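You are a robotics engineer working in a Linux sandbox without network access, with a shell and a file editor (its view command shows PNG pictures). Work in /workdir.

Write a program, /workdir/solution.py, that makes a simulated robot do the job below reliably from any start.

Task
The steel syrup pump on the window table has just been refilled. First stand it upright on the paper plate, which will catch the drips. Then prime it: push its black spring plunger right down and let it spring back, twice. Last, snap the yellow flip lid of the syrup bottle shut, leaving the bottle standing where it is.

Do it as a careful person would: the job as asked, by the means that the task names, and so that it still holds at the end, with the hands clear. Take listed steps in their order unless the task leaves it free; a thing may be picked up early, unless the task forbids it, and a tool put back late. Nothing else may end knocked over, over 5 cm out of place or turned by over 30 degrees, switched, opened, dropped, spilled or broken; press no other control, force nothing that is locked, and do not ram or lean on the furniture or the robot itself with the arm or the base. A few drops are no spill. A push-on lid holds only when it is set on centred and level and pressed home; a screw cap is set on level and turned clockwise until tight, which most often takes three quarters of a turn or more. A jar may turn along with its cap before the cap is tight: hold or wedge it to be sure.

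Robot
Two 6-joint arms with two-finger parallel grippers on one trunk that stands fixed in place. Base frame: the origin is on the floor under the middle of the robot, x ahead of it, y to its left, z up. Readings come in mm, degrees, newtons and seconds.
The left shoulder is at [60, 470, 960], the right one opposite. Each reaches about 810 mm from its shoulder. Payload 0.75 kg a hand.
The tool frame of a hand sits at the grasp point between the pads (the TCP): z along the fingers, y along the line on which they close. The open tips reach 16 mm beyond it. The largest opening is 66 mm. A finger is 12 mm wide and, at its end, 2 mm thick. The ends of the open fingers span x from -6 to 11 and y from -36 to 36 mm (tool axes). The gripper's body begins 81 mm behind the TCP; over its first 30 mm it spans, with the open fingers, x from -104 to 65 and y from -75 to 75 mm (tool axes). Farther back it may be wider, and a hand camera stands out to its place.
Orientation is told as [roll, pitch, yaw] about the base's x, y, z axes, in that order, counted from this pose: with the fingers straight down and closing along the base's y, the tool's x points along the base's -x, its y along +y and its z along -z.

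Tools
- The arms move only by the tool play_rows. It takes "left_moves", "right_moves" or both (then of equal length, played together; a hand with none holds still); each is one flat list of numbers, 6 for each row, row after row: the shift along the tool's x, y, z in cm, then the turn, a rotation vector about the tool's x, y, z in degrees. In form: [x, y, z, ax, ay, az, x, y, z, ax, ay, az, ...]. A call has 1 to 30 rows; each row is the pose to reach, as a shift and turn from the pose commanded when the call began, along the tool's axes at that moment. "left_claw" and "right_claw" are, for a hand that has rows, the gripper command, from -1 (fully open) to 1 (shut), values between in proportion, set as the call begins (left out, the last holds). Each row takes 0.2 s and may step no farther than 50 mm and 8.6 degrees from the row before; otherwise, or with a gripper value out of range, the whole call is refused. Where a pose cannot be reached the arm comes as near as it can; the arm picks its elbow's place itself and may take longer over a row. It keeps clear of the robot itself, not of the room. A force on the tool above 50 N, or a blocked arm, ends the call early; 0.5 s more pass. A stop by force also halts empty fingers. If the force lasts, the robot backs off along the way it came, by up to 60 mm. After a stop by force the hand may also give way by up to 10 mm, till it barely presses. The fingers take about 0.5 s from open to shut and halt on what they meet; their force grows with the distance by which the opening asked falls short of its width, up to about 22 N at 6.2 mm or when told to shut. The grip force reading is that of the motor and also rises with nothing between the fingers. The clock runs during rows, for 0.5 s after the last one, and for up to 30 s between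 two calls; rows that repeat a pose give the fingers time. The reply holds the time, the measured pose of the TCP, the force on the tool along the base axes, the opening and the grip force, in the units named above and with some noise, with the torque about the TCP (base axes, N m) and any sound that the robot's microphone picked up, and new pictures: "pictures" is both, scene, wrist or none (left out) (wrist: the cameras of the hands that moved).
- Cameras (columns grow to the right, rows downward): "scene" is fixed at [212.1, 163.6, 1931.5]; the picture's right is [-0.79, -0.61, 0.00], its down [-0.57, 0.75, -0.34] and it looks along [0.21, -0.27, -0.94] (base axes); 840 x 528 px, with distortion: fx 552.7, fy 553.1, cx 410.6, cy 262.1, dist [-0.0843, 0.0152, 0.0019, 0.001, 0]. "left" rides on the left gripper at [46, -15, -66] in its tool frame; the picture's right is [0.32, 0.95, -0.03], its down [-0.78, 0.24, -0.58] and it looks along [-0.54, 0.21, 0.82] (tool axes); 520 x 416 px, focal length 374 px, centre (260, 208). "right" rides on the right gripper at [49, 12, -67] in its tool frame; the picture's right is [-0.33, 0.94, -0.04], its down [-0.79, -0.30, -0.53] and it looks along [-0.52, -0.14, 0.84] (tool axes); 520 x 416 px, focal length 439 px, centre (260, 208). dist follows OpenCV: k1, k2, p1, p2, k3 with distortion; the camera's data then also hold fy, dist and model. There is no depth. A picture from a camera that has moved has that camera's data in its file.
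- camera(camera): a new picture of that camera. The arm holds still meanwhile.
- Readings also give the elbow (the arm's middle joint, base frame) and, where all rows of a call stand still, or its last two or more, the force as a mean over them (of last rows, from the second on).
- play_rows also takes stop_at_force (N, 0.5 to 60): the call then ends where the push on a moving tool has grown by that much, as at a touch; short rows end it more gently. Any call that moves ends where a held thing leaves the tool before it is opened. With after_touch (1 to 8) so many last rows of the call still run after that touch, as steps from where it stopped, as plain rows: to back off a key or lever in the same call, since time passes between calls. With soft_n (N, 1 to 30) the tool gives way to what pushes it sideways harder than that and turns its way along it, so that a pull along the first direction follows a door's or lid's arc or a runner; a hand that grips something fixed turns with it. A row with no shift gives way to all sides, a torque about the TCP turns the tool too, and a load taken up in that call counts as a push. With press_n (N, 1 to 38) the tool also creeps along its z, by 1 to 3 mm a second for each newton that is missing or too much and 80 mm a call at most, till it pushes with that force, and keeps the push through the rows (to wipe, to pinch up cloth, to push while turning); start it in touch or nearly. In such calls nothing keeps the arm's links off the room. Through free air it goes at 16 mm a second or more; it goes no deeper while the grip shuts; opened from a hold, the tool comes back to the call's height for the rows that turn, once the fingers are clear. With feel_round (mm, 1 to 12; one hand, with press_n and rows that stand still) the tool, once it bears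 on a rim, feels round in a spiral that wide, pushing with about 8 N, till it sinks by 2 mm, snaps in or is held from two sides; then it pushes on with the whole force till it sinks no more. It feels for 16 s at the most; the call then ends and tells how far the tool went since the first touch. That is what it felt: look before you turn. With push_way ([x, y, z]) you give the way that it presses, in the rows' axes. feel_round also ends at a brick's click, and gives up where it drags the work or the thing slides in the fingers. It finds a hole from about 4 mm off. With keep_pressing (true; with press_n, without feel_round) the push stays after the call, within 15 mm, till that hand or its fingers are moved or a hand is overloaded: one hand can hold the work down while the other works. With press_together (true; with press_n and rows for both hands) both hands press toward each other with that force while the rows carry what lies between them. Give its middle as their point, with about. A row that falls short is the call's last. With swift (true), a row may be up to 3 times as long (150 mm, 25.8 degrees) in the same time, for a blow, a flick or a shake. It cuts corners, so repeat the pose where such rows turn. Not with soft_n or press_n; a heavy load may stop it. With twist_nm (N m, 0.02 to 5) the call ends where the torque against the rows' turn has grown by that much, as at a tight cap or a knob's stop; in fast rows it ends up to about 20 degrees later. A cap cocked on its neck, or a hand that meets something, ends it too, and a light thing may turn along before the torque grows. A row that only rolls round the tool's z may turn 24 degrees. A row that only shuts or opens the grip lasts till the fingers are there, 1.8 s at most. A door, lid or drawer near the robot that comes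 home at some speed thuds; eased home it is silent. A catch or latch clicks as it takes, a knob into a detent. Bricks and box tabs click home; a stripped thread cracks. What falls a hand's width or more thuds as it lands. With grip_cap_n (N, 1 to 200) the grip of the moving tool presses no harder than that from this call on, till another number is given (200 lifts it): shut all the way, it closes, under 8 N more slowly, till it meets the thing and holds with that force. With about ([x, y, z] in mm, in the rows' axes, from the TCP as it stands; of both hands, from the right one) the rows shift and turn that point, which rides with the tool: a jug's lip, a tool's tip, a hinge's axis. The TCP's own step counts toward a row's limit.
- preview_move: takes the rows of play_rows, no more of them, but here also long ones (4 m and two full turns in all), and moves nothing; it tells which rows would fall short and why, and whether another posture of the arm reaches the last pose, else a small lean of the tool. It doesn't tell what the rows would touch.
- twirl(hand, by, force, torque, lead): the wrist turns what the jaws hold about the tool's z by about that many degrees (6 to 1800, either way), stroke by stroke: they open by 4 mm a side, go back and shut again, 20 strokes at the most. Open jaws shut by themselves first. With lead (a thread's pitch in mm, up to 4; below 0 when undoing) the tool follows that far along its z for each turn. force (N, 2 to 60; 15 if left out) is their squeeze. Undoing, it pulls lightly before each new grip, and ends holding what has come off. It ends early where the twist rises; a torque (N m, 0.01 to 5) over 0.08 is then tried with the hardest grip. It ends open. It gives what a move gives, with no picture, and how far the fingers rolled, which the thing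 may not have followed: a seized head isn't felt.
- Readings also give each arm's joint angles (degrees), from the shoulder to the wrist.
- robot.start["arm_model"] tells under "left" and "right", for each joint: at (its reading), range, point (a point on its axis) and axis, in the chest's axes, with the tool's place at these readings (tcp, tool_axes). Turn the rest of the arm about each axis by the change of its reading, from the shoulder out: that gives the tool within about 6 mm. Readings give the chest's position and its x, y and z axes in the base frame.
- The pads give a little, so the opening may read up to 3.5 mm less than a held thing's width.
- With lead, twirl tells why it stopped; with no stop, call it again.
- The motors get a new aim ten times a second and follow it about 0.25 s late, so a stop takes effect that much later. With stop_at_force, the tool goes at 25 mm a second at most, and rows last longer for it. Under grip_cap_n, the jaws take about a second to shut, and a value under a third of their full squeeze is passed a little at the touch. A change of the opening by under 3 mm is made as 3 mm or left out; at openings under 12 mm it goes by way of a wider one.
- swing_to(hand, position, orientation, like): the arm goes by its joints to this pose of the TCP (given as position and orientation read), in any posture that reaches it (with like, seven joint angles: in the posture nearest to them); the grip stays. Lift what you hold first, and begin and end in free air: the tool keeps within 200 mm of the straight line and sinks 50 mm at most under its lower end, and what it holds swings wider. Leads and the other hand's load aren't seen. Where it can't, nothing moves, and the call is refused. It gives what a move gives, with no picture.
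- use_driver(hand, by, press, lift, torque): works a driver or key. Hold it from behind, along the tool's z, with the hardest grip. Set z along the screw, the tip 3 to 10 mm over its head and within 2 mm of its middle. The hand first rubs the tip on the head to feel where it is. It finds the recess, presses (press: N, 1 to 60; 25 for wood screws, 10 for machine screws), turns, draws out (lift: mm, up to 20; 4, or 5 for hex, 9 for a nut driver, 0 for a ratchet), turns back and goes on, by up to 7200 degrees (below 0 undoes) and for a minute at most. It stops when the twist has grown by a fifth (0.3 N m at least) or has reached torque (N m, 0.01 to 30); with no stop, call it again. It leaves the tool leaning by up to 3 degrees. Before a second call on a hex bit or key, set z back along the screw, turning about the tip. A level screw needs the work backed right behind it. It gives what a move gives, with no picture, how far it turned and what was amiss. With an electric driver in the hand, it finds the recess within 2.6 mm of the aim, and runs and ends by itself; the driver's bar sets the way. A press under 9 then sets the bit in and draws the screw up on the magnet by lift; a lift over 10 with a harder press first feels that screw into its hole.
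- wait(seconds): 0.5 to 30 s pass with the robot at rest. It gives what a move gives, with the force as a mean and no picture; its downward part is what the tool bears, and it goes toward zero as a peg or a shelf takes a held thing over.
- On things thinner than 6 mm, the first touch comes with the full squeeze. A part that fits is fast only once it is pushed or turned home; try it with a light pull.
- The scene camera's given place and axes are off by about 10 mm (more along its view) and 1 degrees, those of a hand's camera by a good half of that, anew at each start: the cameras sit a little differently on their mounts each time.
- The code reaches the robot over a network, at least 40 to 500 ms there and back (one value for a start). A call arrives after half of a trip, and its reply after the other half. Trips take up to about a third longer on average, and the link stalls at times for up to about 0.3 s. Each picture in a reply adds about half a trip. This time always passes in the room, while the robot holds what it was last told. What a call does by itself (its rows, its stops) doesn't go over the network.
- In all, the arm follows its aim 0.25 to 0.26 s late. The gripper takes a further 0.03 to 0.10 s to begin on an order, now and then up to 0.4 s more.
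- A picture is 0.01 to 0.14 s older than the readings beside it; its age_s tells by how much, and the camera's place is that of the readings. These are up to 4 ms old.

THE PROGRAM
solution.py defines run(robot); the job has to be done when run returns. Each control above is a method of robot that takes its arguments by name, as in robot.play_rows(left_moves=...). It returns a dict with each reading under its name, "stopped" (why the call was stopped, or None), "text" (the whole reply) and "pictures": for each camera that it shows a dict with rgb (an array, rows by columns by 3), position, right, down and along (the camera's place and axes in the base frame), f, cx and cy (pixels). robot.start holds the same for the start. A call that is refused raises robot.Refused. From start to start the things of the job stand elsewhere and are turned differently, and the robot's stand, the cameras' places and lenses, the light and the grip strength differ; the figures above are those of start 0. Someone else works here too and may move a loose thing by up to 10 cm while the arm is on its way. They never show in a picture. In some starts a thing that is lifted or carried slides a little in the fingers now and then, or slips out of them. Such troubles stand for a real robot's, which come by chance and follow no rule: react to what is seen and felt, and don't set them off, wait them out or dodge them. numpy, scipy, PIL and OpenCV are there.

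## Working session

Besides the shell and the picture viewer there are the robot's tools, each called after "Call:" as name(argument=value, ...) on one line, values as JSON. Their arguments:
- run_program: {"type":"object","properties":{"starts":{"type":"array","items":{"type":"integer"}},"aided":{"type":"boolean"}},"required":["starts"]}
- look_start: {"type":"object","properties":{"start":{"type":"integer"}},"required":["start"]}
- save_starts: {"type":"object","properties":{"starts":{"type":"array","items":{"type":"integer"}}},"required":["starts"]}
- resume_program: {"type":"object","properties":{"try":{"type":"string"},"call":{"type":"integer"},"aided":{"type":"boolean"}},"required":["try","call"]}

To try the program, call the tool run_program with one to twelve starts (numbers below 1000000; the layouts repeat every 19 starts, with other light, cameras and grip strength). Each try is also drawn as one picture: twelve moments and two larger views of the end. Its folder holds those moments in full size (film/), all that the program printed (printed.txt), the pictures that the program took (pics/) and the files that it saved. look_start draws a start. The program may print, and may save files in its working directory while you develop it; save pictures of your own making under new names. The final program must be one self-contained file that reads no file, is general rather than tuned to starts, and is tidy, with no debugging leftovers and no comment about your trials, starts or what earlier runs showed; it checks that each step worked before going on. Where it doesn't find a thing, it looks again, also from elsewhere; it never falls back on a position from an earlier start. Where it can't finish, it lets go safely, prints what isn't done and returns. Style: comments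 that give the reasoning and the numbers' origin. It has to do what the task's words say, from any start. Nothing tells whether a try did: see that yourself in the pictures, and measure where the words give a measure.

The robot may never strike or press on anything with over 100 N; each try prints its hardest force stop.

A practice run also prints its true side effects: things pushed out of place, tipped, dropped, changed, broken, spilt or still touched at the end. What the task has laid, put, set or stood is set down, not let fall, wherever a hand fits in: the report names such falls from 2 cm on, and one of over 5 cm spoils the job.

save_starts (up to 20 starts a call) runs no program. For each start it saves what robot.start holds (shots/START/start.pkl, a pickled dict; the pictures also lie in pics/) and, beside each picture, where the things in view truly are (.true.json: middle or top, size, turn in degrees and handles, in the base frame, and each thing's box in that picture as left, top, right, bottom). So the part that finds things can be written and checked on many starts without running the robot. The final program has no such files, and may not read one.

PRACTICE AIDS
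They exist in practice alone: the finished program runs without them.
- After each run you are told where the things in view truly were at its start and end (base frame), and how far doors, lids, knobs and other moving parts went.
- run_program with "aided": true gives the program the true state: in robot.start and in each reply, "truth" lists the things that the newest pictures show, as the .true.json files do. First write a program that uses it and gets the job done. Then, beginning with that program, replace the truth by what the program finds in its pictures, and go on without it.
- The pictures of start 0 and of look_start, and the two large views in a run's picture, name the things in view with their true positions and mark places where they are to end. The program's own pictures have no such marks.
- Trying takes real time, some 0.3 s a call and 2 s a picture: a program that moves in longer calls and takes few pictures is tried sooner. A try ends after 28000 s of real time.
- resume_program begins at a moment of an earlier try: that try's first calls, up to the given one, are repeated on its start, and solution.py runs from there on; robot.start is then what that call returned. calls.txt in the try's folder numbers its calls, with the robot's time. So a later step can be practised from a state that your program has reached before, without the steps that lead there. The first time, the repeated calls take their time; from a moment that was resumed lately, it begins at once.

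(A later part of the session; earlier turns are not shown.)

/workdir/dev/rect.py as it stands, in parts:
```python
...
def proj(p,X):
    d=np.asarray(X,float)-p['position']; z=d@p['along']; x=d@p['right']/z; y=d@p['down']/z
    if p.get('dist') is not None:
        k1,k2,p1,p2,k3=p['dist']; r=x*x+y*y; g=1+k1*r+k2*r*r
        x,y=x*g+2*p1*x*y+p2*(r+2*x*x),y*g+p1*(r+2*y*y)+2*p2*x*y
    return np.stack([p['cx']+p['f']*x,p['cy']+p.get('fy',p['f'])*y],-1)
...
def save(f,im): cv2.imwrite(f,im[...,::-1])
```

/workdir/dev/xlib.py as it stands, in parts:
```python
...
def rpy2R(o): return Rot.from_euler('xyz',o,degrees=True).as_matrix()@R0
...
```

View /tmp/m2.png

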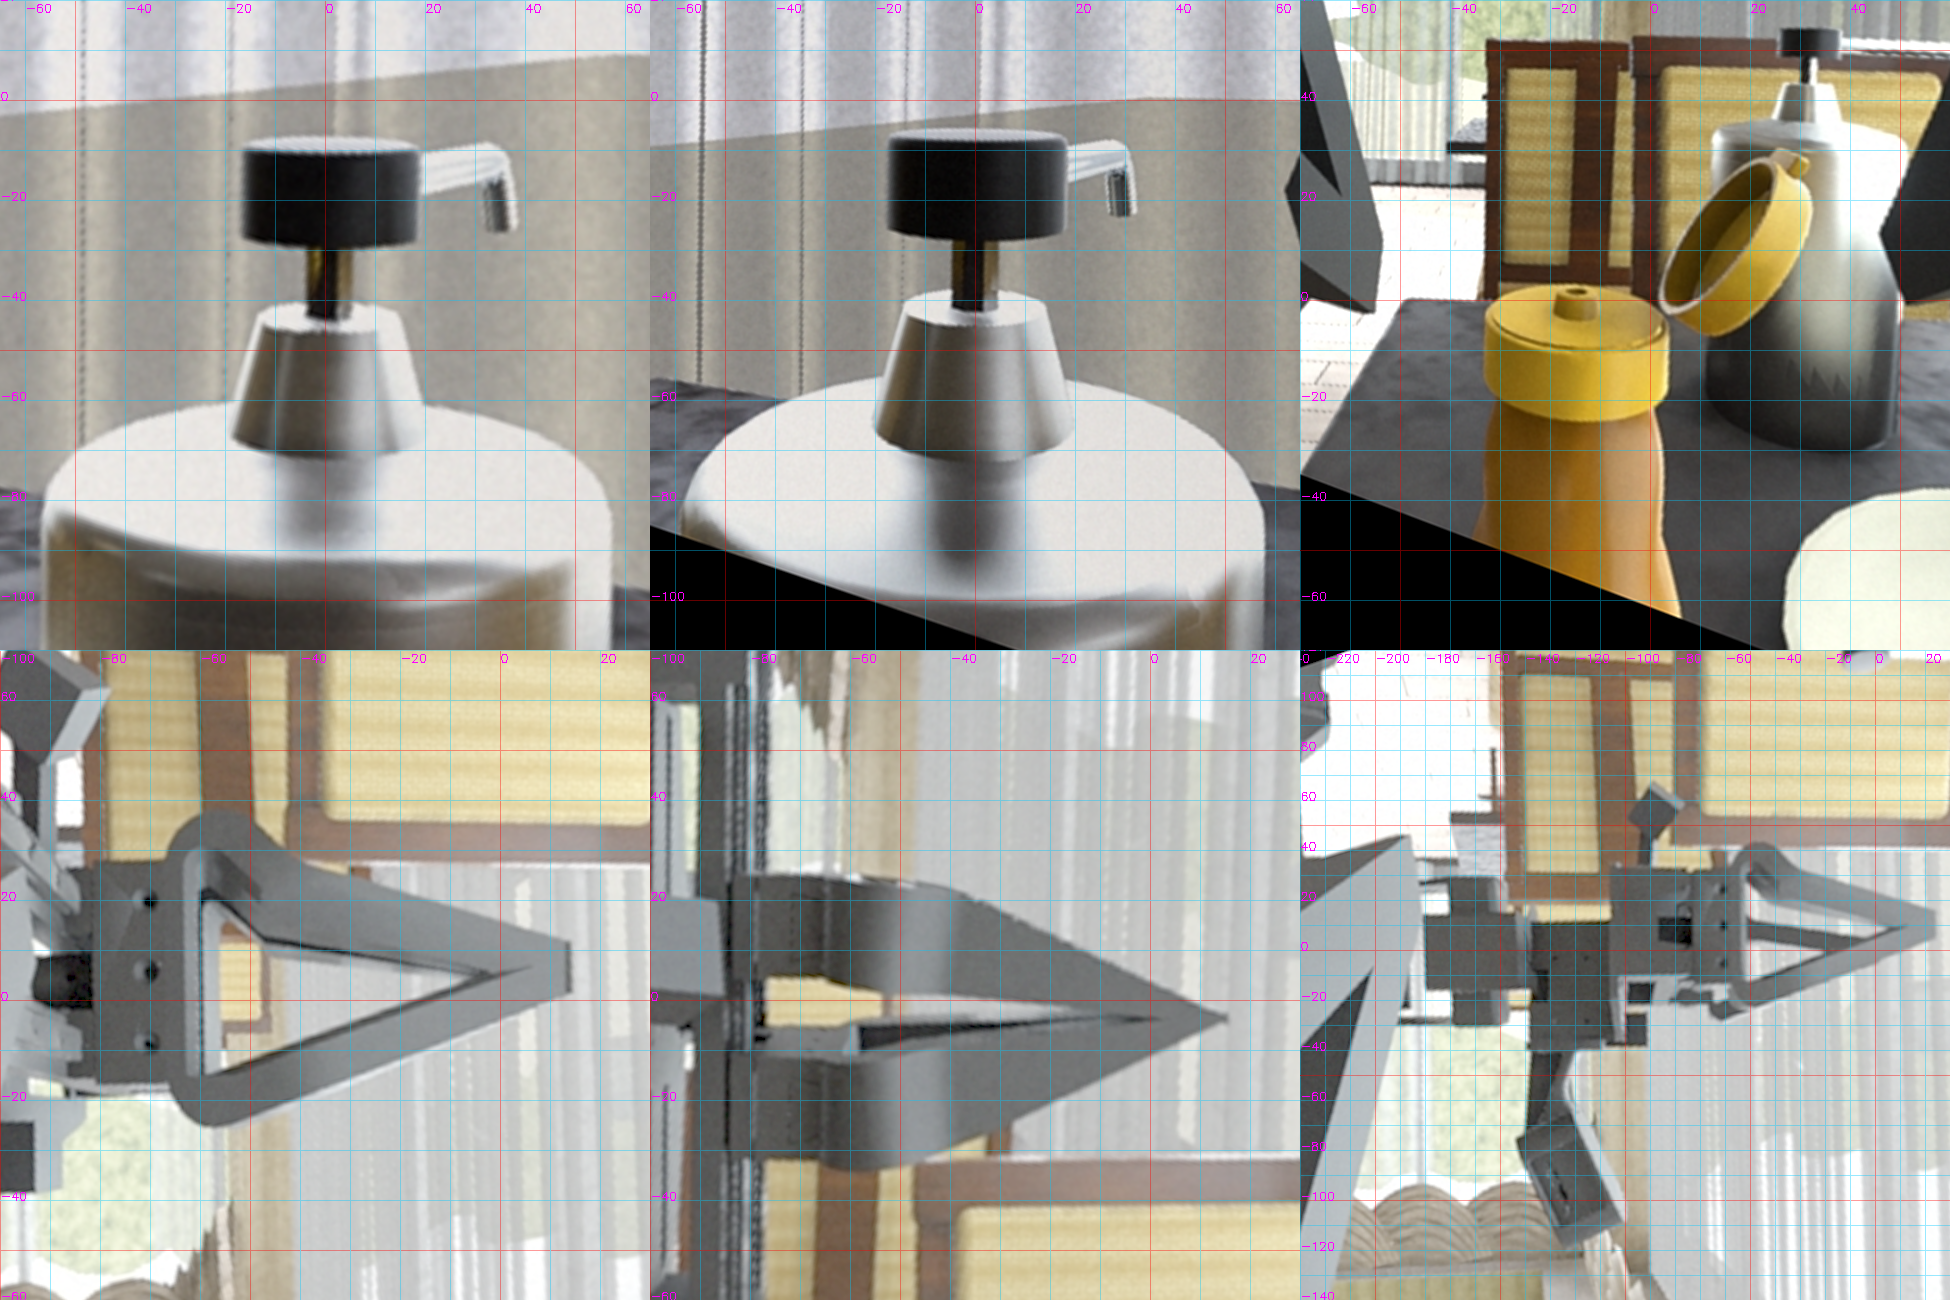

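Call:
save_starts(starts=[20,21,22,23,24,25,26,27,28,29,30,31,32,33,34,35,36,37,38,39])

```text
shots/20: start.pkl, pics/000_scene.true.json, pics/000_right.true.json, pics/000_left.true.json
shots/21: start.pkl, pics/000_scene.true.json, pics/000_right.true.json, pics/000_left.true.json
shots/22: start.pkl, pics/000_scene.true.json, pics/000_right.true.json, pics/000_left.true.json
shots/23: start.pkl, pics/000_scene.true.json, pics/000_right.true.json, pics/000_left.true.json
shots/24: start.pkl, pics/000_scene.true.json, pics/000_right.true.json, pics/000_left.true.json
shots/25: start.pkl, pics/000_scene.true.json, pics/000_right.true.json, pics/000_left.true.json
shots/26: start.pkl, pics/000_scene.true.json, pics/000_right.true.json, pics/000_left.true.json
shots/27: start.pkl, pics/000_scene.true.json, pics/000_right.true.json, pics/000_left.true.json
shots/28: start.pkl, pics/000_scene.true.json, pics/000_right.true.json, pics/000_left.true.json
shots/29: start.pkl, pics/000_scene.true.json, pics/000_right.true.json, pics/000_left.true.json
shots/30: start.pkl, pics/000_scene.true.json, pics/000_right.true.json, pics/000_left.true.json
shots/31: start.pkl, pics/000_scene.true.json, pics/000_right.true.json, pics/000_left.true.json
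shots/32: start.pkl, pics/000_scene.true.json, pics/000_right.true.json, pics/000_left.true.json
shots/33: start.pkl, pics/000_scene.true.json, pics/000_right.true.json, pics/000_left.true.json
shots/34: start.pkl, pics/000_scene.true.json, pics/000_right.true.json, pics/000_left.true.json
shots/35: start.pkl, pics/000_scene.true.json, pics/000_right.true.json, pics/000_left.true.json
shots/36: start.pkl, pics/000_scene.true.json, pics/000_right.true.json, pics/000_left.true.json
shots/37: start.pkl, pics/000_scene.true.json, pics/000_right.true.json, pics/000_left.true.json
shots/38: start.pkl, pics/000_scene.true.json, pics/000_right.true.json, pics/000_left.true.json
shots/39: start.pkl, pics/000_scene.true.json, pics/000_right.true.json, pics/000_left.true.json
```

Call:
save_starts(starts=[40,41,42,43,44,45,46,47,48,49,50,51,52,53,54,55,56,57,58,59])

```text
shots/40: start.pkl, pics/000_scene.true.json, pics/000_right.true.json, pics/000_left.true.json
shots/41: start.pkl, pics/000_scene.true.json, pics/000_right.true.json, pics/000_left.true.json
shots/42: start.pkl, pics/000_scene.true.json, pics/000_right.true.json, pics/000_left.true.json
shots/43: start.pkl, pics/000_scene.true.json, pics/000_right.true.json, pics/000_left.true.json
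shots/44: start.pkl, pics/000_scene.true.json, pics/000_right.true.json, pics/000_left.true.json
shots/45: start.pkl, pics/000_scene.true.json, pics/000_right.true.json, pics/000_left.true.json
shots/46: start.pkl, pics/000_scene.true.json, pics/000_right.true.json, pics/000_left.true.json
shots/47: start.pkl, pics/000_scene.true.json, pics/000_right.true.json, pics/000_left.true.json
shots/48: start.pkl, pics/000_scene.true.json, pics/000_right.true.json, pics/000_left.true.json
shots/49: start.pkl, pics/000_scene.true.json, pics/000_right.true.json, pics/000_left.true.json
shots/50: start.pkl, pics/000_scene.true.json, pics/000_right.true.json, pics/000_left.true.json
shots/51: start.pkl, pics/000_scene.true.json, pics/000_right.true.json, pics/000_left.true.json
shots/52: start.pkl, pics/000_scene.true.json, pics/000_right.true.json, pics/000_left.true.json
shots/53: start.pkl, pics/000_scene.true.json, pics/000_right.true.json, pics/000_left.true.json
shots/54: start.pkl, pics/000_scene.true.json, pics/000_right.true.json, pics/000_left.true.json
shots/55: start.pkl, pics/000_scene.true.json, pics/000_right.true.json, pics/000_left.true.json
shots/56: start.pkl, pics/000_scene.true.json, pics/000_right.true.json, pics/000_left.true.json
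shots/57: start.pkl, pics/000_scene.true.json, pics/000_right.true.json, pics/000_left.true.json
shots/58: start.pkl, pics/000_scene.true.json, pics/000_right.true.json, pics/000_left.true.json
shots/59: start.pkl, pics/000_scene.true.json, pics/000_right.true.json, pics/000_left.true.json
```

Call:
save_starts(starts=[60,61,62,63,64,65,66,67,68,69,70,71,72,73,74,75,86,105,124,143])

```text
shots/60: start.pkl, pics/000_scene.true.json, pics/000_right.true.json, pics/000_left.true.json
shots/61: start.pkl, pics/000_scene.true.json, pics/000_right.true.json, pics/000_left.true.json
shots/62: start.pkl, pics/000_scene.true.json, pics/000_right.true.json, pics/000_left.true.json
shots/63: start.pkl, pics/000_scene.true.json, pics/000_right.true.json, pics/000_left.true.json
shots/64: start.pkl, pics/000_scene.true.json, pics/000_right.true.json, pics/000_left.true.json
shots/65: start.pkl, pics/000_scene.true.json, pics/000_right.true.json, pics/000_left.true.json
shots/66: start.pkl, pics/000_scene.true.json, pics/000_right.true.json, pics/000_left.true.json
shots/67: start.pkl, pics/000_scene.true.json, pics/000_right.true.json, pics/000_left.true.json
shots/68: start.pkl, pics/000_scene.true.json, pics/000_right.true.json, pics/000_left.true.json
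shots/69: start.pkl, pics/000_scene.true.json, pics/000_right.true.json, pics/000_left.true.json
shots/70: start.pkl, pics/000_scene.true.json, pics/000_right.true.json, pics/000_left.true.json
shots/71: start.pkl, pics/000_scene.true.json, pics/000_right.true.json, pics/000_left.true.json
shots/72: start.pkl, pics/000_scene.true.json, pics/000_right.true.json, pics/000_left.true.json
shots/73: start.pkl, pics/000_scene.true.json, pics/000_right.true.json, pics/000_left.true.json
shots/74: start.pkl, pics/000_scene.true.json, pics/000_right.true.json, pics/000_left.true.json
shots/75: start.pkl, pics/000_scene.true.json, pics/000_right.true.json, pics/000_left.true.json
shots/86: start.pkl, pics/000_scene.true.json, pics/000_right.true.json, pics/000_left.true.json
shots/105: start.pkl, pics/000_scene.true.json, pics/000_right.true.json, pics/000_left.true.json
shots/124: start.pkl, pics/000_scene.true.json, pics/000_right.true.json, pics/000_left.true.json
shots/143: start.pkl, pics/000_scene.true.json, pics/000_right.true.json, pics/000_left.true.json
```

```bash
cd /workdir && cat > dev/f1.py <<'EOF'
import sys; sys.path.insert(0,'/workdir/dev')
from rect import *
import os,json
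def toolcam(d,h):
    R=rpy2R(d[h+'_orientation']); p=dict(d['pictures'][h])
    p['position']=R.T@(p['position']-d[h+'_position'])
    for k in('right','down','along'): p[k]=R.T@p[k]
    return p
if __name__=='__main__':
    ims=[]
    for s in range(20,26):
        d=pickle.load(open(f'shots/{s}/start.pkl','rb'))
        for h in('left','right'):
            p=toolcam(d,h); im=(255*(p['rgb']/255.)**.6).astype(np.uint8)
            for g in(-1,1):
                P=np.array([[5.5+.31*40,g*(34+.42*40),-24],[5.5,g*34,16],[5.5,g*33,16],[-5.5,g*33,16],[-5.5-.31*40,g*36,-24]])
                cv2.polylines(im,[proj(p,P).astype(np.int32)],False,(255,0,0))
            ims.append(im)
    save('/tmp/m.png',np.vstack([np.hstack(ims[i:i+4]) for i in (0,4,8)]))
    for s in sorted(map(int,os.listdir('shots'))):
        if s%19 in(1,8,10):
            t=json.load(open(f'shots/{s}/pics/000_scene.true.json'))['things']; d=pickle.load(open(f'shots/{s}/start.pkl','rb'))
            print(s,[(x['centre'],x.get('now',x.get('yaw'))) for x in t],d['pictures']['scene']['position'],d['right_position'])
EOF
python3 dev/f1.py
```

```text
1 [([527.0, -63.0, 869.0], 7.0), ([563.0, 139.0, 779.0], 128.0), ([530.0, -85.0, 992.0], -0.0), ([393.0, 224.0, 943.0], 148.6), ([356.0, 223.0, 852.0], -88.0)] [ 491.9  200.7 1880.3] [299.9, -470.5, 1157.7]
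8 [([569.0, -107.0, 871.0], 167.0), ([584.0, 116.0, 781.0], -140.0), ([574.0, -86.0, 995.0], -0.0), ([418.0, 183.0, 959.0], 133.7), ([381.0, 181.0, 859.0], -87.0)] [ 655.3 -159.3 1895.2] [300.0, -470.3, 1157.7]
10 [([269.0, -948.0, 863.0], 118.0), ([449.0, -851.0, 773.0], -136.0), ([289.0, -938.0, 987.0], -0.0), ([410.0, -657.0, 950.0], 109.6)] [ -96.2 -271.1 2203.9] [66.1, -736.0, 1154.0]
20 [([527.0, -63.0, 869.0], 7.0), ([563.0, 139.0, 779.0], 128.0), ([530.0, -85.0, 992.0], -0.0), ([393.0, 224.0, 943.0], 148.6), ([356.0, 223.0, 852.0], -88.0)] [ 653.3 -143.9 1896.8] [299.8, -470.4, 1157.6]
27 [([569.0, -107.0, 871.0], 167.0), ([584.0, 116.0, 781.0], -140.0), ([574.0, -86.0, 995.0], -0.0), ([418.0, 183.0, 959.0], 133.7), ([381.0, 181.0, 859.0], -87.0)] [ 745.3  -59.6 1828.2] [273.4, -98.4, 1162.8]
29 [([270.0, -948.0, 863.0], 118.0), ([449.0, -851.0, 773.0], -135.0), ([289.0, -938.0, 987.0], -0.0), ([410.0, -657.0, 950.0], 109.6), ([392.0, -634.0, 847.0], -141.0)] [ 391.8 -734.3 2200.8] [253.2, -375.8, 1155.8]
39 [([527.0, -63.0, 869.0], 7.0), ([563.0, 139.0, 779.0], 128.0), ([530.0, -85.0, 992.0], -0.0), ([393.0, 224.0, 943.0], 148.6), ([356.0, 223.0, 852.0], -88.0)] [ 496.   -50.3 1926.8] [299.8, -470.3, 1157.8]
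46 [([569.0, -107.0, 871.0], 167.0), ([584.0, 116.0, 781.0], -140.0), ([574.0, -86.0, 995.0], -0.0), ([418.0, 183.0, 959.0], 133.7), ([381.0, 182.0, 859.0], -87.0)] [ 647.2 -117.6 1851.1] [274.9, -93.2, 1162.8]
48 [([270.0, -948.0, 863.0], 118.0), ([449.0, -851.0, 773.0], -135.0), ([289.0, -938.0, 987.0], -0.0), ([410.0, -657.0, 950.0], 109.6)] [ 325.2 -448.8 2267.9] [272.2, -416.3, 1213.7]
58 [([527.0, -63.0, 869.0], 7.0), ([563.0, 139.0, 779.0], 128.0), ([530.0, -85.0, 992.0], -0.0), ([393.0, 224.0, 943.0], 148.6), ([356.0, 223.0, 852.0], -88.0)] [ 599.6 -143.6 1910. ] [299.6, -470.2, 1157.5]
65 [([569.0, -107.0, 871.0], 167.0), ([584.0, 116.0, 781.0], -140.0), ([574.0, -86.0, 995.0], -0.0), ([418.0, 183.0, 959.0], 133.7), ([381.0, 181.0, 859.0], -87.0)] [ 780.2  -54.3 1854.3] [299.9, -470.1, 1157.6]
67 [([270.0, -948.0, 863.0], 118.0), ([449.0, -851.0, 773.0], -135.0), ([289.0, -938.0, 987.0], -0.0), ([410.0, -657.0, 950.0], 109.6), ([392.0, -634.0, 847.0], -141.0)] [ -49.1  -49.4 2188.6] [283.6, -354.0, 1155.4]
86 [([269.0, -948.0, 863.0], 118.0), ([449.0, -851.0, 773.0], -136.0), ([289.0, -938.0, 987.0], -0.0), ([410.0, -657.0, 950.0], 109.6), ([392.0, -635.0, 847.0], -141.0)] [ 682.   -36.4 2181.4] [307.4, -425.7, 1155.6]
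105 [([270.0, -948.0, 863.0], 118.0), ([449.0, -851.0, 773.0], -135.0), ([289.0, -938.0, 987.0], -0.0), ([410.0, -657.0, 950.0], 109.6)] [ 752.5 -133.3 2175.9] [66.7, -739.1, 1149.9]
124 [([270.0, -948.0, 863.0], 118.0), ([449.0, -851.0, 773.0], -135.0), ([289.0, -938.0, 987.0], -0.0), ([410.0, -657.0, 950.0], 109.6)] [ 497.1 -347.8 2266.6] [66.4, -735.3, 1196.7]
143 [([269.0, -948.0, 863.0], 118.0), ([449.0, -851.0, 773.0], -136.0), ([289.0, -938.0, 987.0], -0.0), ([410.0, -657.0, 950.0], 109.6)] [ 410.6 -453.1 2263.3] [274.7, -316.5, 1190.4]
```

View /tmp/m.png

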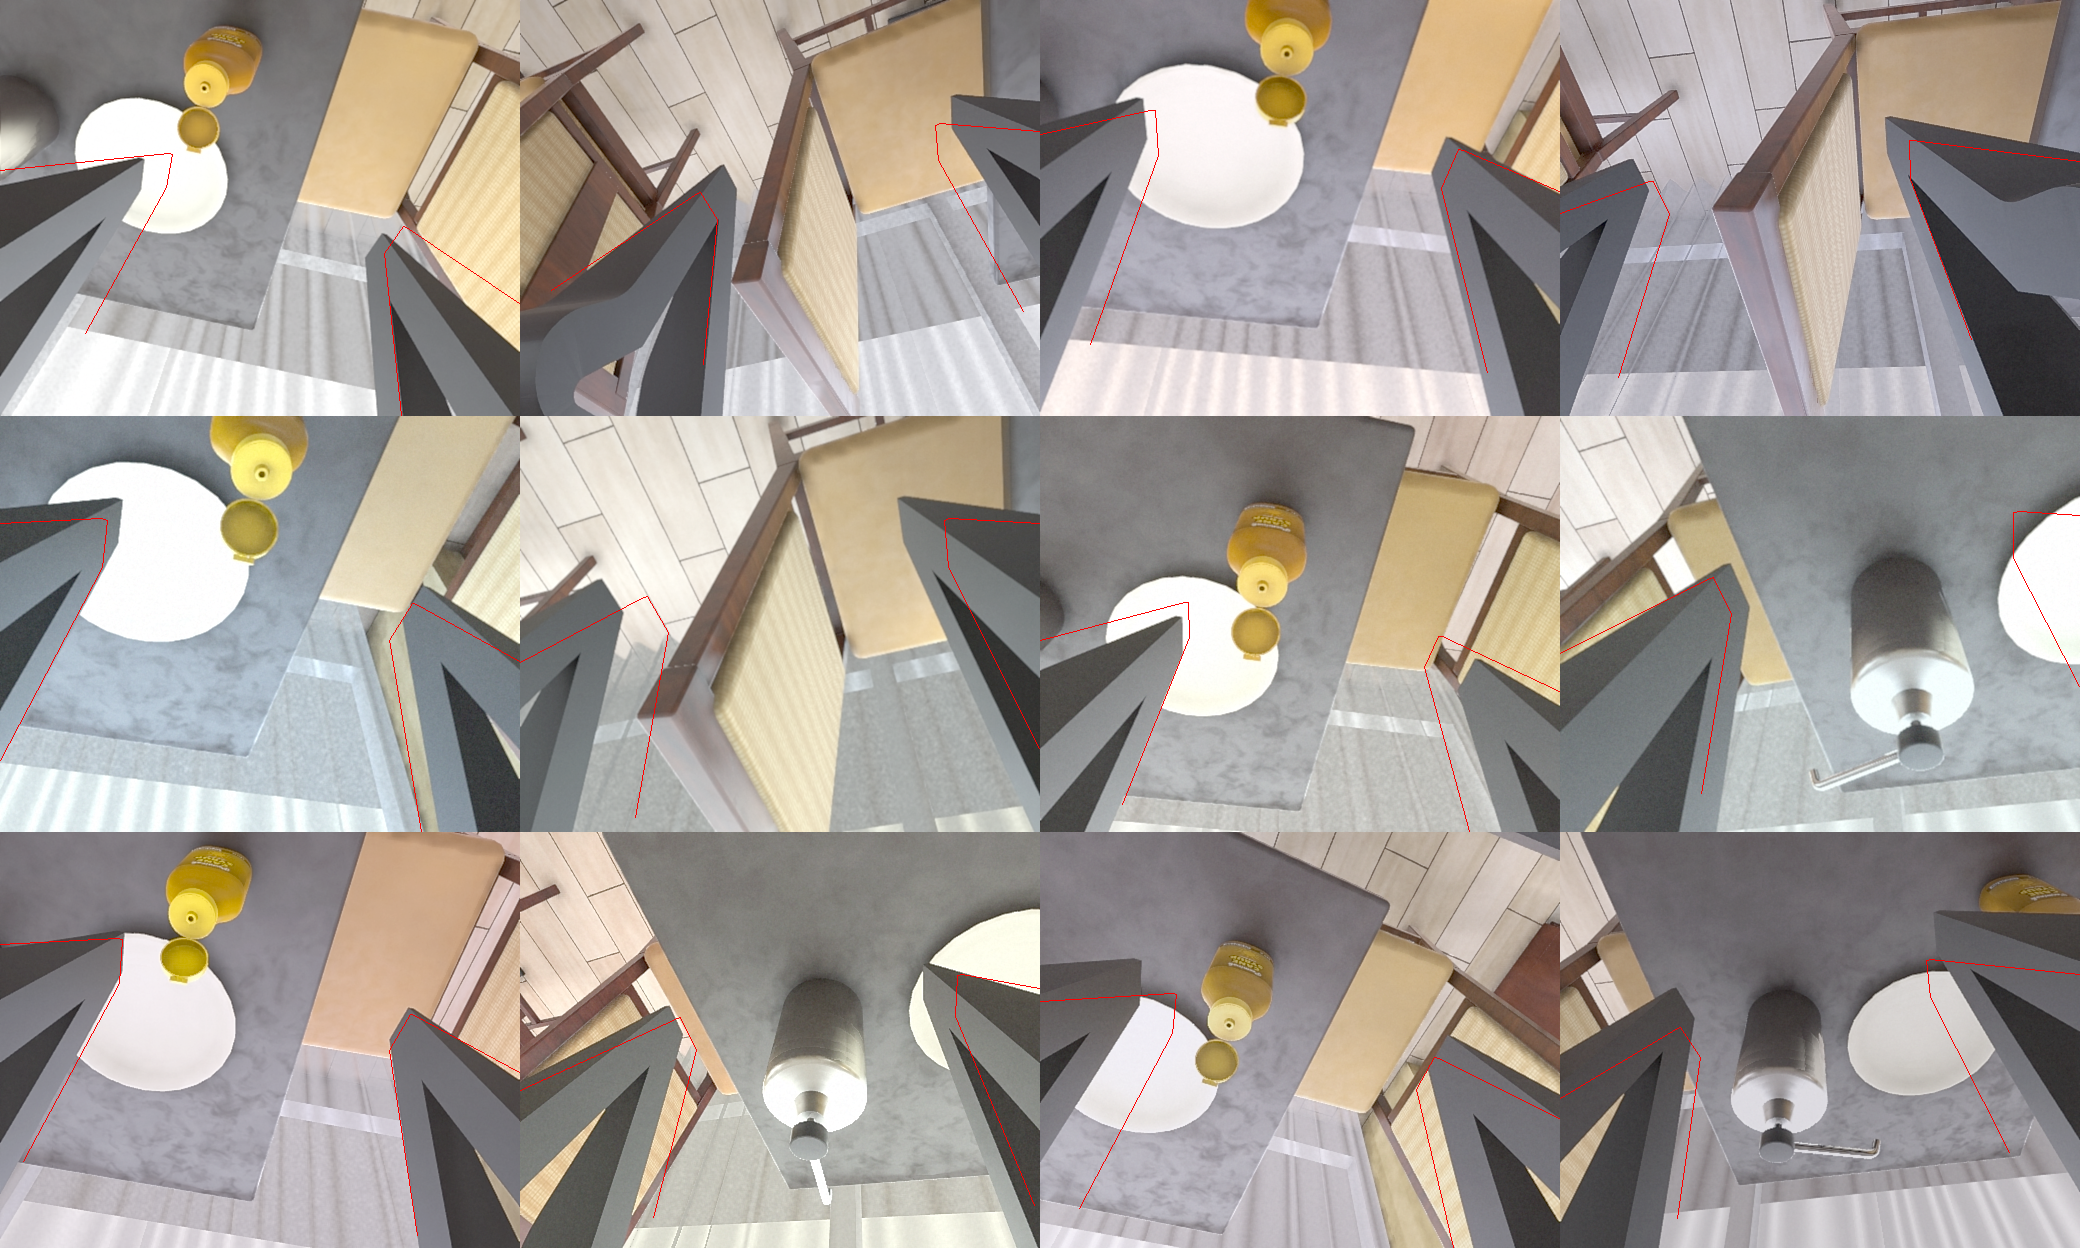

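```bash
mkdir -p /workdir/src && cd /workdir && cat > src/a_head.py <<'EOF'
"""Stand the syrup pump on the plate, prime it twice, and snap the bottle's lid shut.

The arms' readings and the cameras' mounts are each off by up to a centimetre, which
is more than the pump's neck or the lid forgive.  So the scene camera only says roughly
where things are; each hand camera is first lined up with its own fingers, and then
measures a thing from close by, in the posture in which the hand will touch it.

Units: mm, degrees, newtons; base frame unless said otherwise.
"""
import itertools

import cv2
import numpy as np
from scipy.spatial.transform import Rotation

UP = np.array([0.0, 0.0, 1.0])

# The pump, measured in side views; depths count down from the top of its knob.
PUMP_HEIGHT, PUMP_RADIUS = 234.0, 55.0
KNOB_RADIUS, KNOB_HEIGHT = 18.0, 20.0
NECK_DEPTH = 47.0            # middle of the neck, which is 28 to 38 mm thick
SHOULDER_DEPTH = 76.0        # where the shoulder has widened to the full radius
SPOUT_LENGTH, SPOUT_DEPTH = 100.0, 10.0
STROKE = 13.0                # free stem between knob and neck

# A 9-inch paper plate.
PLATE_RADIUS, PLATE_HEIGHT = 114.0, 20.0

# A bottle of middle size; real ones are up to a tenth larger or smaller all over.
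BOTTLE_HEIGHT, CAP_RADIUS, CAP_HEIGHT = 162.0, 18.5, 15.0
LID_THICKNESS = 9.0

# A dining table; the real height is taken from the pictures.
USUAL_TABLE = 770.0


class Trouble(Exception):
    """A step cannot be finished; the text says why."""


# ---------------------------------------------------------------- geometry

def unit(v):
    return v / np.linalg.norm(v, axis=-1, keepdims=True)


def heading(azimuth):
    """Level unit vector(s) for azimuth(s) in degrees."""
    a = np.radians(azimuth)
    return np.stack([np.cos(a), np.sin(a), np.zeros_like(a)], axis=-1)


def azimuth_of(v):
    return np.degrees(np.arctan2(v[1], v[0]))


def level_distance(a, b):
    return np.linalg.norm((a - b)[..., :2], axis=-1)


def turn(rotation_vector):
    return Rotation.from_rotvec(rotation_vector, degrees=True).as_matrix()


def turn_vector(matrix):
    return Rotation.from_matrix(matrix).as_rotvec(degrees=True)


def about_y(angle):
    c, s = np.cos(np.radians(angle)), np.sin(np.radians(angle))
    return np.array([[c, 0, s], [0, 1, 0], [-s, 0, c]])


def about_z(angle):
    c, s = np.cos(np.radians(angle)), np.sin(np.radians(angle))
    return np.array([[c, -s, 0], [s, c, 0], [0, 0, 1]])


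def grid(*spans):
    """All points of a lattice, given as (half width, step) for each axis."""
    ticks = [np.arange(-half, half + step / 2, step) for half, step in spans]
    return np.stack(np.meshgrid(*ticks, indexing="ij"), axis=-1).reshape(-1, len(spans))


EOF
cat > src/b_view.py <<'EOF'
# ---------------------------------------------------------------- pictures

def sample(image, pixels):
    """Bilinear lookup at pixels of any leading shape; 0 outside the picture."""
    flat = pixels.reshape(-1, 2).astype(np.float32)
    count = len(flat)
    flat = np.pad(flat, ((0, -count % 1024), (0, 0))).reshape(-1, 1024, 2)  # remap wants 2-D
    values = cv2.remap(image, flat, None, cv2.INTER_LINEAR)
    return values.reshape(-1, *image.shape[2:])[:count].reshape(pixels.shape[:-1] + image.shape[2:])


class View:
    """A picture with its camera; the columns of axes are right, down and along."""

    def __init__(self, picture, position=None, axes=None):
        self.picture = picture
        self.position = np.array(picture["position"] if position is None else position, float)
        if axes is None:
            axes = np.column_stack([picture[key] for key in ("right", "down", "along")])
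        self.axes = axes
        self.rgb = cv2.GaussianBlur(np.asarray(picture["rgb"], np.float32) / 255, (0, 0), 0.8)
        # The root lifts the edges among dark things (fingers, knob, table).
        self.tone = np.sqrt(self.rgb + 0.02)

    def project(self, points):
        p = self.picture
        local = (points - self.position) @ self.axes
        depth = np.maximum(local[..., 2], 1.0)
        x, y = local[..., 0] / depth, local[..., 1] / depth
        if p.get("dist") is not None:
            k1, k2, p1, p2, k3 = p["dist"]
            r2 = np.minimum(x * x + y * y, 1.5)      # the polynomial folds back far outside
            gain = 1 + r2 * (k1 + r2 * (k2 + r2 * k3))
            x, y = (x * gain + 2 * p1 * x * y + p2 * (r2 + 2 * x * x),
                    y * gain + 2 * p2 * x * y + p1 * (r2 + 2 * y * y))
        return np.stack([p["cx"] - 0.5 + p["f"] * x,
                         p["cy"] - 0.5 + p.get("fy", p["f"]) * y], axis=-1)

    def shows(self, pixels):
        rows, columns = self.rgb.shape[:2]
        return np.all((pixels > 3) & (pixels < [columns - 4, rows - 4]), axis=-1)

    def pixel_size(self, point):
        """Millimetres per pixel at that point."""
        return (point - self.position) @ self.axes[:, 2] / self.picture["f"]

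    def normals(self, points, tangents):
        along = unit(self.project(points + 0.1 * tangents) - self.project(points) + 1e-9)
        return np.stack([-along[..., 1], along[..., 0]], axis=-1)

    def edge_field(self, blur):
        """Edge direction as (cos, sin) of the doubled angle, whatever its contrast."""
        gy, gx = np.gradient(self.tone, axis=(0, 1))
        strength = (gx * gx + gy * gy).sum(axis=2)
        floor = 6 * np.percentile(strength, 35) + 5e-5           # the camera's grain
        field = np.dstack([(gx * gx - gy * gy).sum(axis=2), (2 * gx * gy).sum(axis=2)])
        return cv2.GaussianBlur(field / (strength + floor)[..., None], (0, 0), blur)

    def agreement(self, points, tangents, shifts, blur):
        """For each shift of an outline, how well the picture's edges run along it."""
        nx, ny = self.normals(points, tangents).T
        field = sample(self.edge_field(blur), self.project(points + shifts[:, None]))
        return (field[..., 0] * (nx * nx - ny * ny) + field[..., 1] * 2 * nx * ny).mean(axis=1)

    def nearest_edges(self, points, tangents, reach):
        """Across an outline, the best edge within reach pixels: places, normals, weights."""
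        pixels, normals = self.project(points), self.normals(points, tangents)
        steps = np.arange(-reach - 1, reach + 1.1, 0.5)
        line = pixels[:, None] + steps[:, None] * normals[:, None]
        side = normals[:, None, ::-1] * [1, -1]
        profile = sum(sample(self.tone, line + k * side) for k in (-1.5, 0, 1.5)) / 3
        slope = np.linalg.norm(profile[:, 2:] - profile[:, :-2], axis=2)
        before, here, after = slope[:, :-2], slope[:, 1:-1], slope[:, 2:]
        steps = steps[2:-2]
        merit = np.where((here >= before) & (here > after), here / (here + 0.03), 0)
        best = np.argmax(merit * np.exp(-0.5 * (steps / reach) ** 2), axis=1)
        pick = np.arange(len(points)), best
        vertex = (before - after)[pick] / np.minimum((before - 2 * here + after)[pick], -1e-9)
        offsets = steps[best] + 0.25 * np.clip(vertex, -1, 1)
        inside = self.shows(line[:, 0]) & self.shows(line[:, -1])
        weights = np.clip(3 * merit[pick] - 0.6, 0, 1) * inside   # grain alone stays under 0.2
        return pixels + offsets[:, None] * normals, normals, weights


def fit_outline(views, outline, start, spread, prior=None, reaches=(8, 6, 4, 3, 2, 2)):
    """Fit a model's parameters to the edges in one or more views.

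    outline(parameters, view) gives points, their tangents and whether each can be seen.
    spread is how far each parameter is expected to lie from its prior.  Returns the
    parameters and the share of the visible outline that lies on an edge.
    """
    x = np.array(start, float)
    prior = x.copy() if prior is None else np.array(prior, float)
    spread = np.array(spread, float)
    for reach in reaches:
        rows, gaps, weights, visible = [], [], [], []
        for view in views:
            points, tangents, seen = outline(x, view)
            edges, normals, weight = view.nearest_edges(points, tangents, reach)
            pixels = view.project(points)
            nudged = [view.project(outline(x + step, view)[0]) for step in np.diag(spread * 1e-3)]
            rows.append(((np.array(nudged) - pixels) * normals).sum(axis=2).T * 1e3)
            gaps.append(((edges - pixels) * normals).sum(axis=1))
            weights.append(weight * seen)
            visible.append(seen & view.shows(pixels))
        rows, gaps, weights, visible = map(np.concatenate, (rows, gaps, weights, visible))
        step = np.zeros(len(x))
        for _ in range(4):
            # Stray edges are weighted down; the 1/4 says that neighbours err together.
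            w = weights / (1 + ((gaps - rows @ step) / (reach / 3)) ** 2) / 4
            step = np.linalg.solve((rows.T * w) @ rows + np.eye(len(x)),
                                   (rows.T * w) @ gaps + (prior - x) / spread)
        x += step * spread
    on_edge = (np.abs(gaps - rows @ step) < 1.5) * weights
    return x, on_edge.sum() / max(visible.sum(), len(visible) / 4)


def segments(ends, count):
    """Points and tangents along straight edges, given as pairs of end points."""
    ends = np.array(ends, float)
    start, span = ends[:, :1], ends[:, 1:] - ends[:, :1]
    points = start + span * ((np.arange(count) + 0.5) / count)[:, None]
    return points.reshape(-1, 3), np.repeat(unit(span[:, 0]), count, axis=0)


EOF
cat > dev/f2.py <<'EOF'
import sys; sys.path.insert(0,'/workdir/dev')
from f1 import *
exec(open('src/a_head.py').read()+open('src/b_view.py').read())
np.set_printoptions(precision=3)
# x1,x2,y,z,thick, sx1,sx2,sy_in,sy_out, apex x, apex z, hs1,hs2
M=np.array([5.5,-5.5,0,16,1,.31,-.31,.075,.42,0,10,.31,-.31])
def lines(M,op=66,L=36):
    x1,x2,y,z,th,s1,s2,si,so,ax,az,h1,h2=M; E=[]
    for g in(-1,1):
        Y=op/2+y; S=np.array([1,g,1])
        for a,d,l in(((x1,Y+th,z),(s1,so,-1),L),((x1,Y,z),(s1,si,-1),L),((x2,Y,z),(s2,si,-1),L),((ax,Y+si*az,z-az),(h1,si,-1),L-10),((ax,Y+si*az,z-az),(h2,si,-1),L-10),((x1,Y,z),(-1,0,0),x1-x2)):
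            E.append([np.array(a)*S,(np.array(a)+np.array(d)*l)*S])
    return segments(E,12)
def mk(M):
    P,T=lines(M)
    return lambda x,v:((P+x[:3]-v.position)@turn(x[3:6]).T+v.position,T,np.ones(len(P),bool))
V=[];N=[]
for s in sorted(map(int,os.listdir('shots')))[:60]:
    d=pickle.load(open(f'shots/{s}/start.pkl','rb'))
    for h in('left','right'): V.append(View(toolcam(d,h)));N.append((s,h))
sp=np.array([4,4,4,.5,.5,.5])
for it in range(6):
    P,T=lines(M)
    if it in(0,3):
        X=[]
        for v in V:
            G=grid((14,1),(14,1),(16,2))@v.axes.T
            sc=v.agreement(P[::3],T[::3],G,2.); X.append(np.r_[G[sc.argmax()],0,0,0])
    Q=[];H=np.eye(len(M))*1e-1;b=np.zeros(len(M))
    for i,v in enumerate(V):
        X[i],q=fit_outline([v],mk(M),X[i],sp,np.zeros(6),reaches=(6,4,3,2));Q.append(q)
        if q<.35: continue
        p,t,_=mk(M)(X[i],v); e,n,w=v.nearest_edges(p,t,8 if it<2 else 3); px=v.project(p); g=((e-px)*n).sum(1); w=w/(1+(g/(3 if it<2 else 1))**2)/4
        Jx=np.array([((v.project(mk(M)(X[i]+d,v)[0])-px)*n).sum(1)*1e3 for d in np.eye(6)*1e-3]).T
        Jm=np.array([((v.project(mk(M+d)(X[i],v)[0])-px)*n).sum(1)*1e4 for d in np.eye(len(M))*1e-4]).T
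        A=(Jx.T*w)@Jx+np.diag(1/sp**2); B=(Jm.T*w)@Jx; bx=(Jx.T*w)@g-X[i]/sp**2
        H+=(Jm.T*w)@Jm-B@np.linalg.solve(A,B.T); b+=(Jm.T*w)@g-B@np.linalg.solve(A,bx)
    M=M+np.linalg.solve(H,b); Q=np.array(Q)
    print(it,M,np.percentile(Q,[0,5,25,50,90]),np.mean(X,0),np.std(X,0))
print(np.sqrt(np.diag(np.linalg.inv(H))))
print('cam-frame std',np.std([x[:3]@v.axes for x,v in zip(X,V)],0),np.abs([x[:3]@v.axes for x,v in zip(X,V)]).max(0))
for h in('left','right'):
    C=[v.position-x[:3] for x,v,n in zip(X,V,N) if n[1]==h]; G=[v.position for x,v,n in zip(X,V,N) if n[1]==h]
    print(h,np.mean(C,0),np.std(C,0),np.mean(G,0),np.std(G,0))
ims=[]
for i in list(np.argsort(Q)[:6])+[0,1]:
    v=V[i]; im=(255*v.rgb**.6).astype(np.uint8)
    for p in v.project(mk(M)(X[i],v)[0]): cv2.circle(im,tuple(np.round(p).astype(int)),1,(255,0,0))
    ims.append(im)
save('/tmp/m.png',np.vstack([np.hstack(ims[i:i+4]) for i in (0,4)]))
EOF
time python3 dev/f2.py
```

```text
0 [12.503  3.038 -3.524  9.994  0.281  0.311 -0.332  0.082  0.41   7.588 11.073  0.323 -0.305] [0.28  0.289 0.34  0.42  0.484] [ 2.323 -0.369  0.538 -0.007  0.041  0.018] [4.864 3.753 6.415 0.242 0.118 0.248]
1 [12.711  3.246 -3.553  7.809 -0.319  0.337 -0.267  0.055  0.35   8.268 14.114  0.37  -0.27 ] [0.089 0.185 0.226 0.27  0.375] [ 2.322 -0.356  0.056 -0.009 -0.009  0.028] [4.671 3.826 5.534 0.187 0.113 0.166]
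2 [14.44   5.23  -4.608  5.247 -0.552  0.336 -0.289  0.067  0.374  9.956 13.629  0.368 -0.29 ] [0.102 0.181 0.258 0.308 0.459] [ 1.858 -0.407  0.963  0.012 -0.01   0.017] [4.543 3.856 5.278 0.291 0.11  0.233]
3 [16.832  8.413 -6.572  1.176 -0.794  0.329 -0.32   0.08   0.402 12.444 12.901  0.367 -0.323] [0.298 0.399 0.505 0.602 0.68 ] [-0.048 -0.196  0.834  0.011  0.053  0.022] [3.868 3.939 4.893 0.349 0.142 0.221]
4 [18.451 10.475 -7.889 -1.877 -0.966  0.326 -0.33   0.084  0.411 14.196 12.388  0.365 -0.334] [0.307 0.37  0.478 0.621 0.706] [-0.048 -0.199  0.347  0.011  0.045  0.02 ] [3.766 4.175 4.723 0.265 0.147 0.253]
5 [19.04  11.193 -8.314 -2.897 -1.093  0.324 -0.333  0.085  0.412 14.801 12.277  0.366 -0.338] [0.279 0.346 0.461 0.618 0.699] [-0.041 -0.198  0.266 -0.002  0.015  0.026] [3.668 4.354 4.569 0.257 0.146 0.244]
[0.789 0.953 0.57  1.453 0.136 0.002 0.005 0.002 0.011 0.874 0.324 0.008 0.005]
cam-frame std [4.277 2.667 5.226] [10.943  9.306 14.219]
left [ 51.068 -10.85  -64.77 ] [4.281 5.057 4.945] [ 50.619 -13.905 -64.188] [3.597 3.649 1.905]
right [ 50.273   9.592 -64.725] [4.162 4.304 4.453] [ 50.641  12.251 -64.775] [3.367 3.843 1.945]
real	0m14.301s
user	0m13.037s
sys	0m2.024s
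```

View /tmp/m.png

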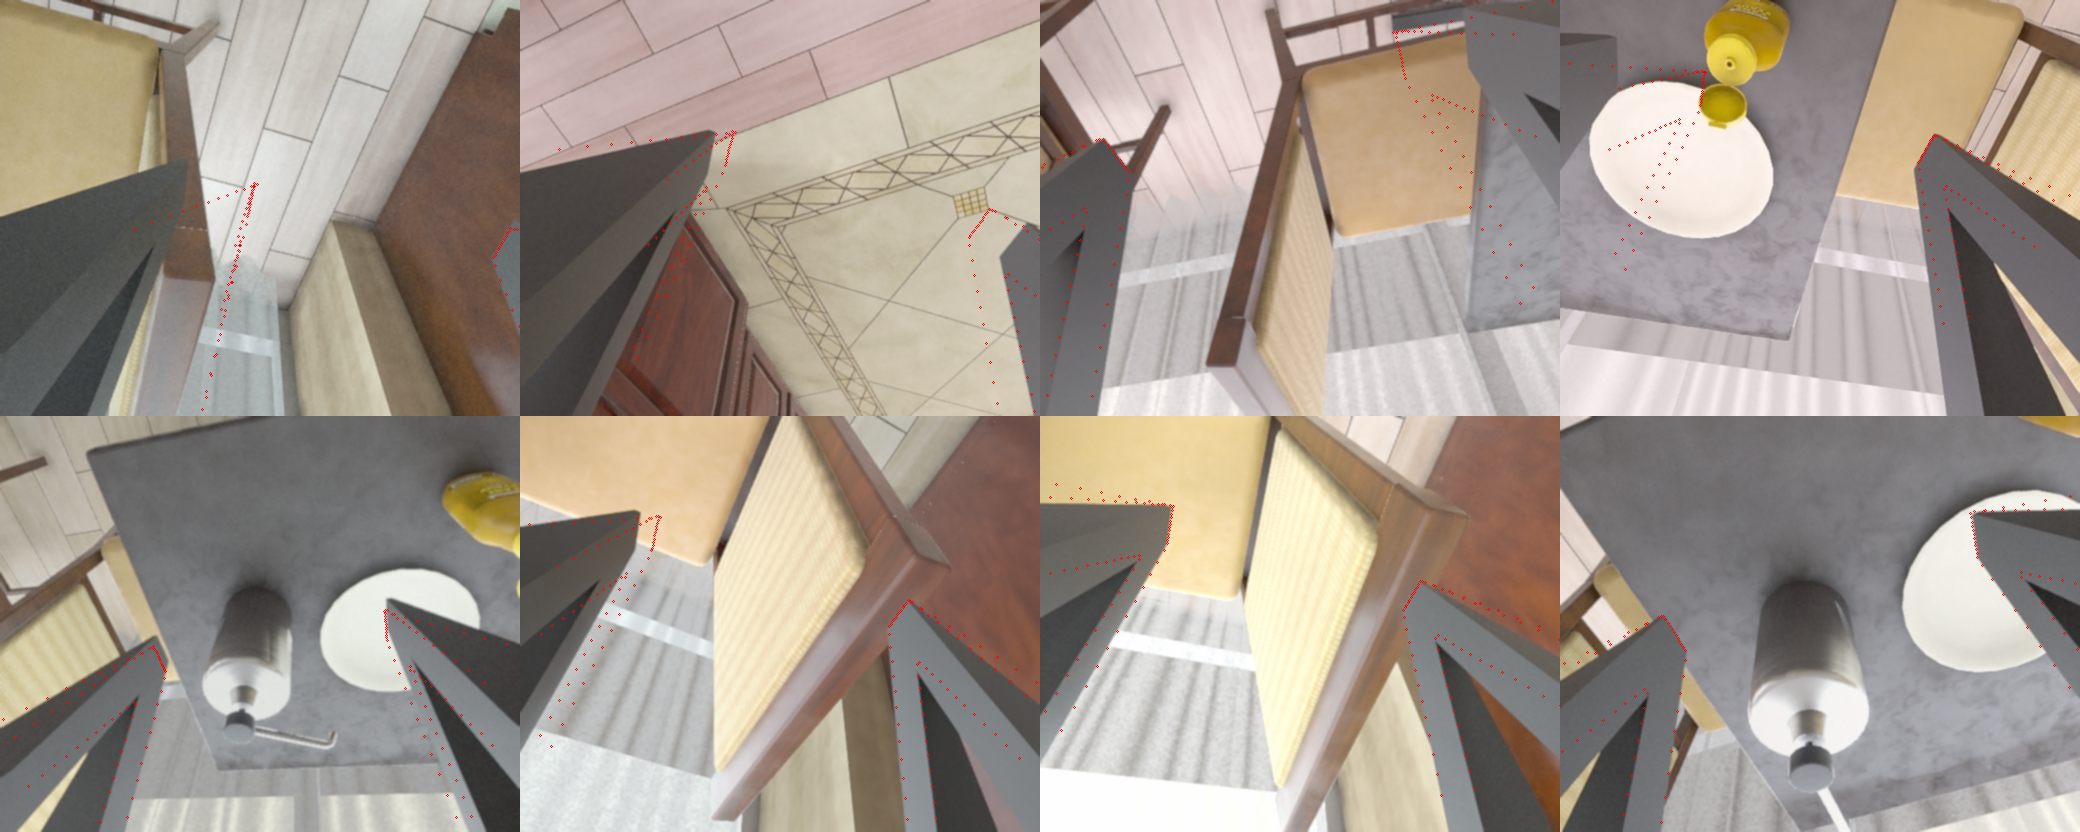

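```bash
cd /workdir && python3 - <<'EOF'
s=open('dev/f2.py').read()
s=s.replace("M=np.array([5.5,-5.5,0,16,1,.31,-.31,.075,.42,0,10,.31,-.31])","M=np.array([7,-3.5,0,15,.7,.32,-.33,.085,.41,1.7,18,.32,-.33])")
s=s.replace("H=np.eye(len(M))*1e-1;","H=np.eye(len(M))*1e-1;H[2,2]=1e6;")
s=s.replace("e,n,w=v.nearest_edges(p,t,8 if it<2 else 3)","e,n,w=v.nearest_edges(p,t,6 if it<2 else 3)")
open('dev/f2.py','w').write(s)
EOF
python3 dev/f2.py
```

```text
0 [ 8.374 -1.543 -0.    16.456  1.044  0.307 -0.354  0.096  0.347  2.553 18.162  0.266 -0.354] [0.357 0.451 0.486 0.533 0.606] [ 1.18  -0.288  1.148 -0.004  0.121  0.005] [4.535 3.763 5.345 0.214 0.131 0.205]
1 [ 8.796 -1.213 -0.    16.894  0.846  0.313 -0.35   0.095  0.271  2.729 18.241  0.218 -0.351] [0.303 0.401 0.589 0.64  0.707] [ 0.183 -0.286  0.378  0.027  0.102 -0.014] [4.506 3.766 5.5   0.25  0.148 0.244]
2 [ 8.818 -1.149 -0.    16.859  1.09   0.312 -0.35   0.094  0.245  2.746 18.248  0.208 -0.351] [0.333 0.403 0.735 0.78  0.84 ] [-0.234 -0.271 -0.261  0.014  0.153  0.014] [4.494 3.751 5.483 0.266 0.161 0.255]
3 [ 8.949 -1.039 -0.    16.395  1.163  0.312 -0.349  0.093  0.231  2.849 18.237  0.205 -0.351] [0.421 0.72  0.774 0.801 0.849] [ 0.018 -0.203 -0.535  0.022  0.065  0.009] [4.563 3.663 5.483 0.279 0.167 0.249]
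4 [ 9.001 -1.029 -0.    16.392  1.144  0.312 -0.348  0.093  0.221  2.875 18.248  0.206 -0.35 ] [0.412 0.714 0.776 0.807 0.856] [-0.024 -0.208 -0.031  0.017  0.027  0.009] [4.559 3.658 5.49  0.28  0.17  0.253]
5 [ 9.05  -1.024 -0.    16.399  1.075  0.313 -0.346  0.092  0.214  2.9   18.269  0.206 -0.348] [0.404 0.711 0.776 0.805 0.857] [-0.018 -0.212 -0.014  0.013  0.019  0.008] [4.561 3.663 5.49  0.284 0.175 0.252]
[0.365 0.365 0.001 0.366 0.103 0.002 0.004 0.002 0.006 0.364 0.09  0.003 0.004]
cam-frame std [3.677 3.176 6.38 ] [10.231  7.868 19.163]
left [ 50.969 -13.323 -64.273] [5.61  5.507 6.287] [ 50.619 -13.905 -64.188] [3.597 3.649 1.905]
right [ 50.328  12.094 -64.663] [5.216 5.129 5.604] [ 50.641  12.251 -64.775] [3.367 3.843 1.945]
```

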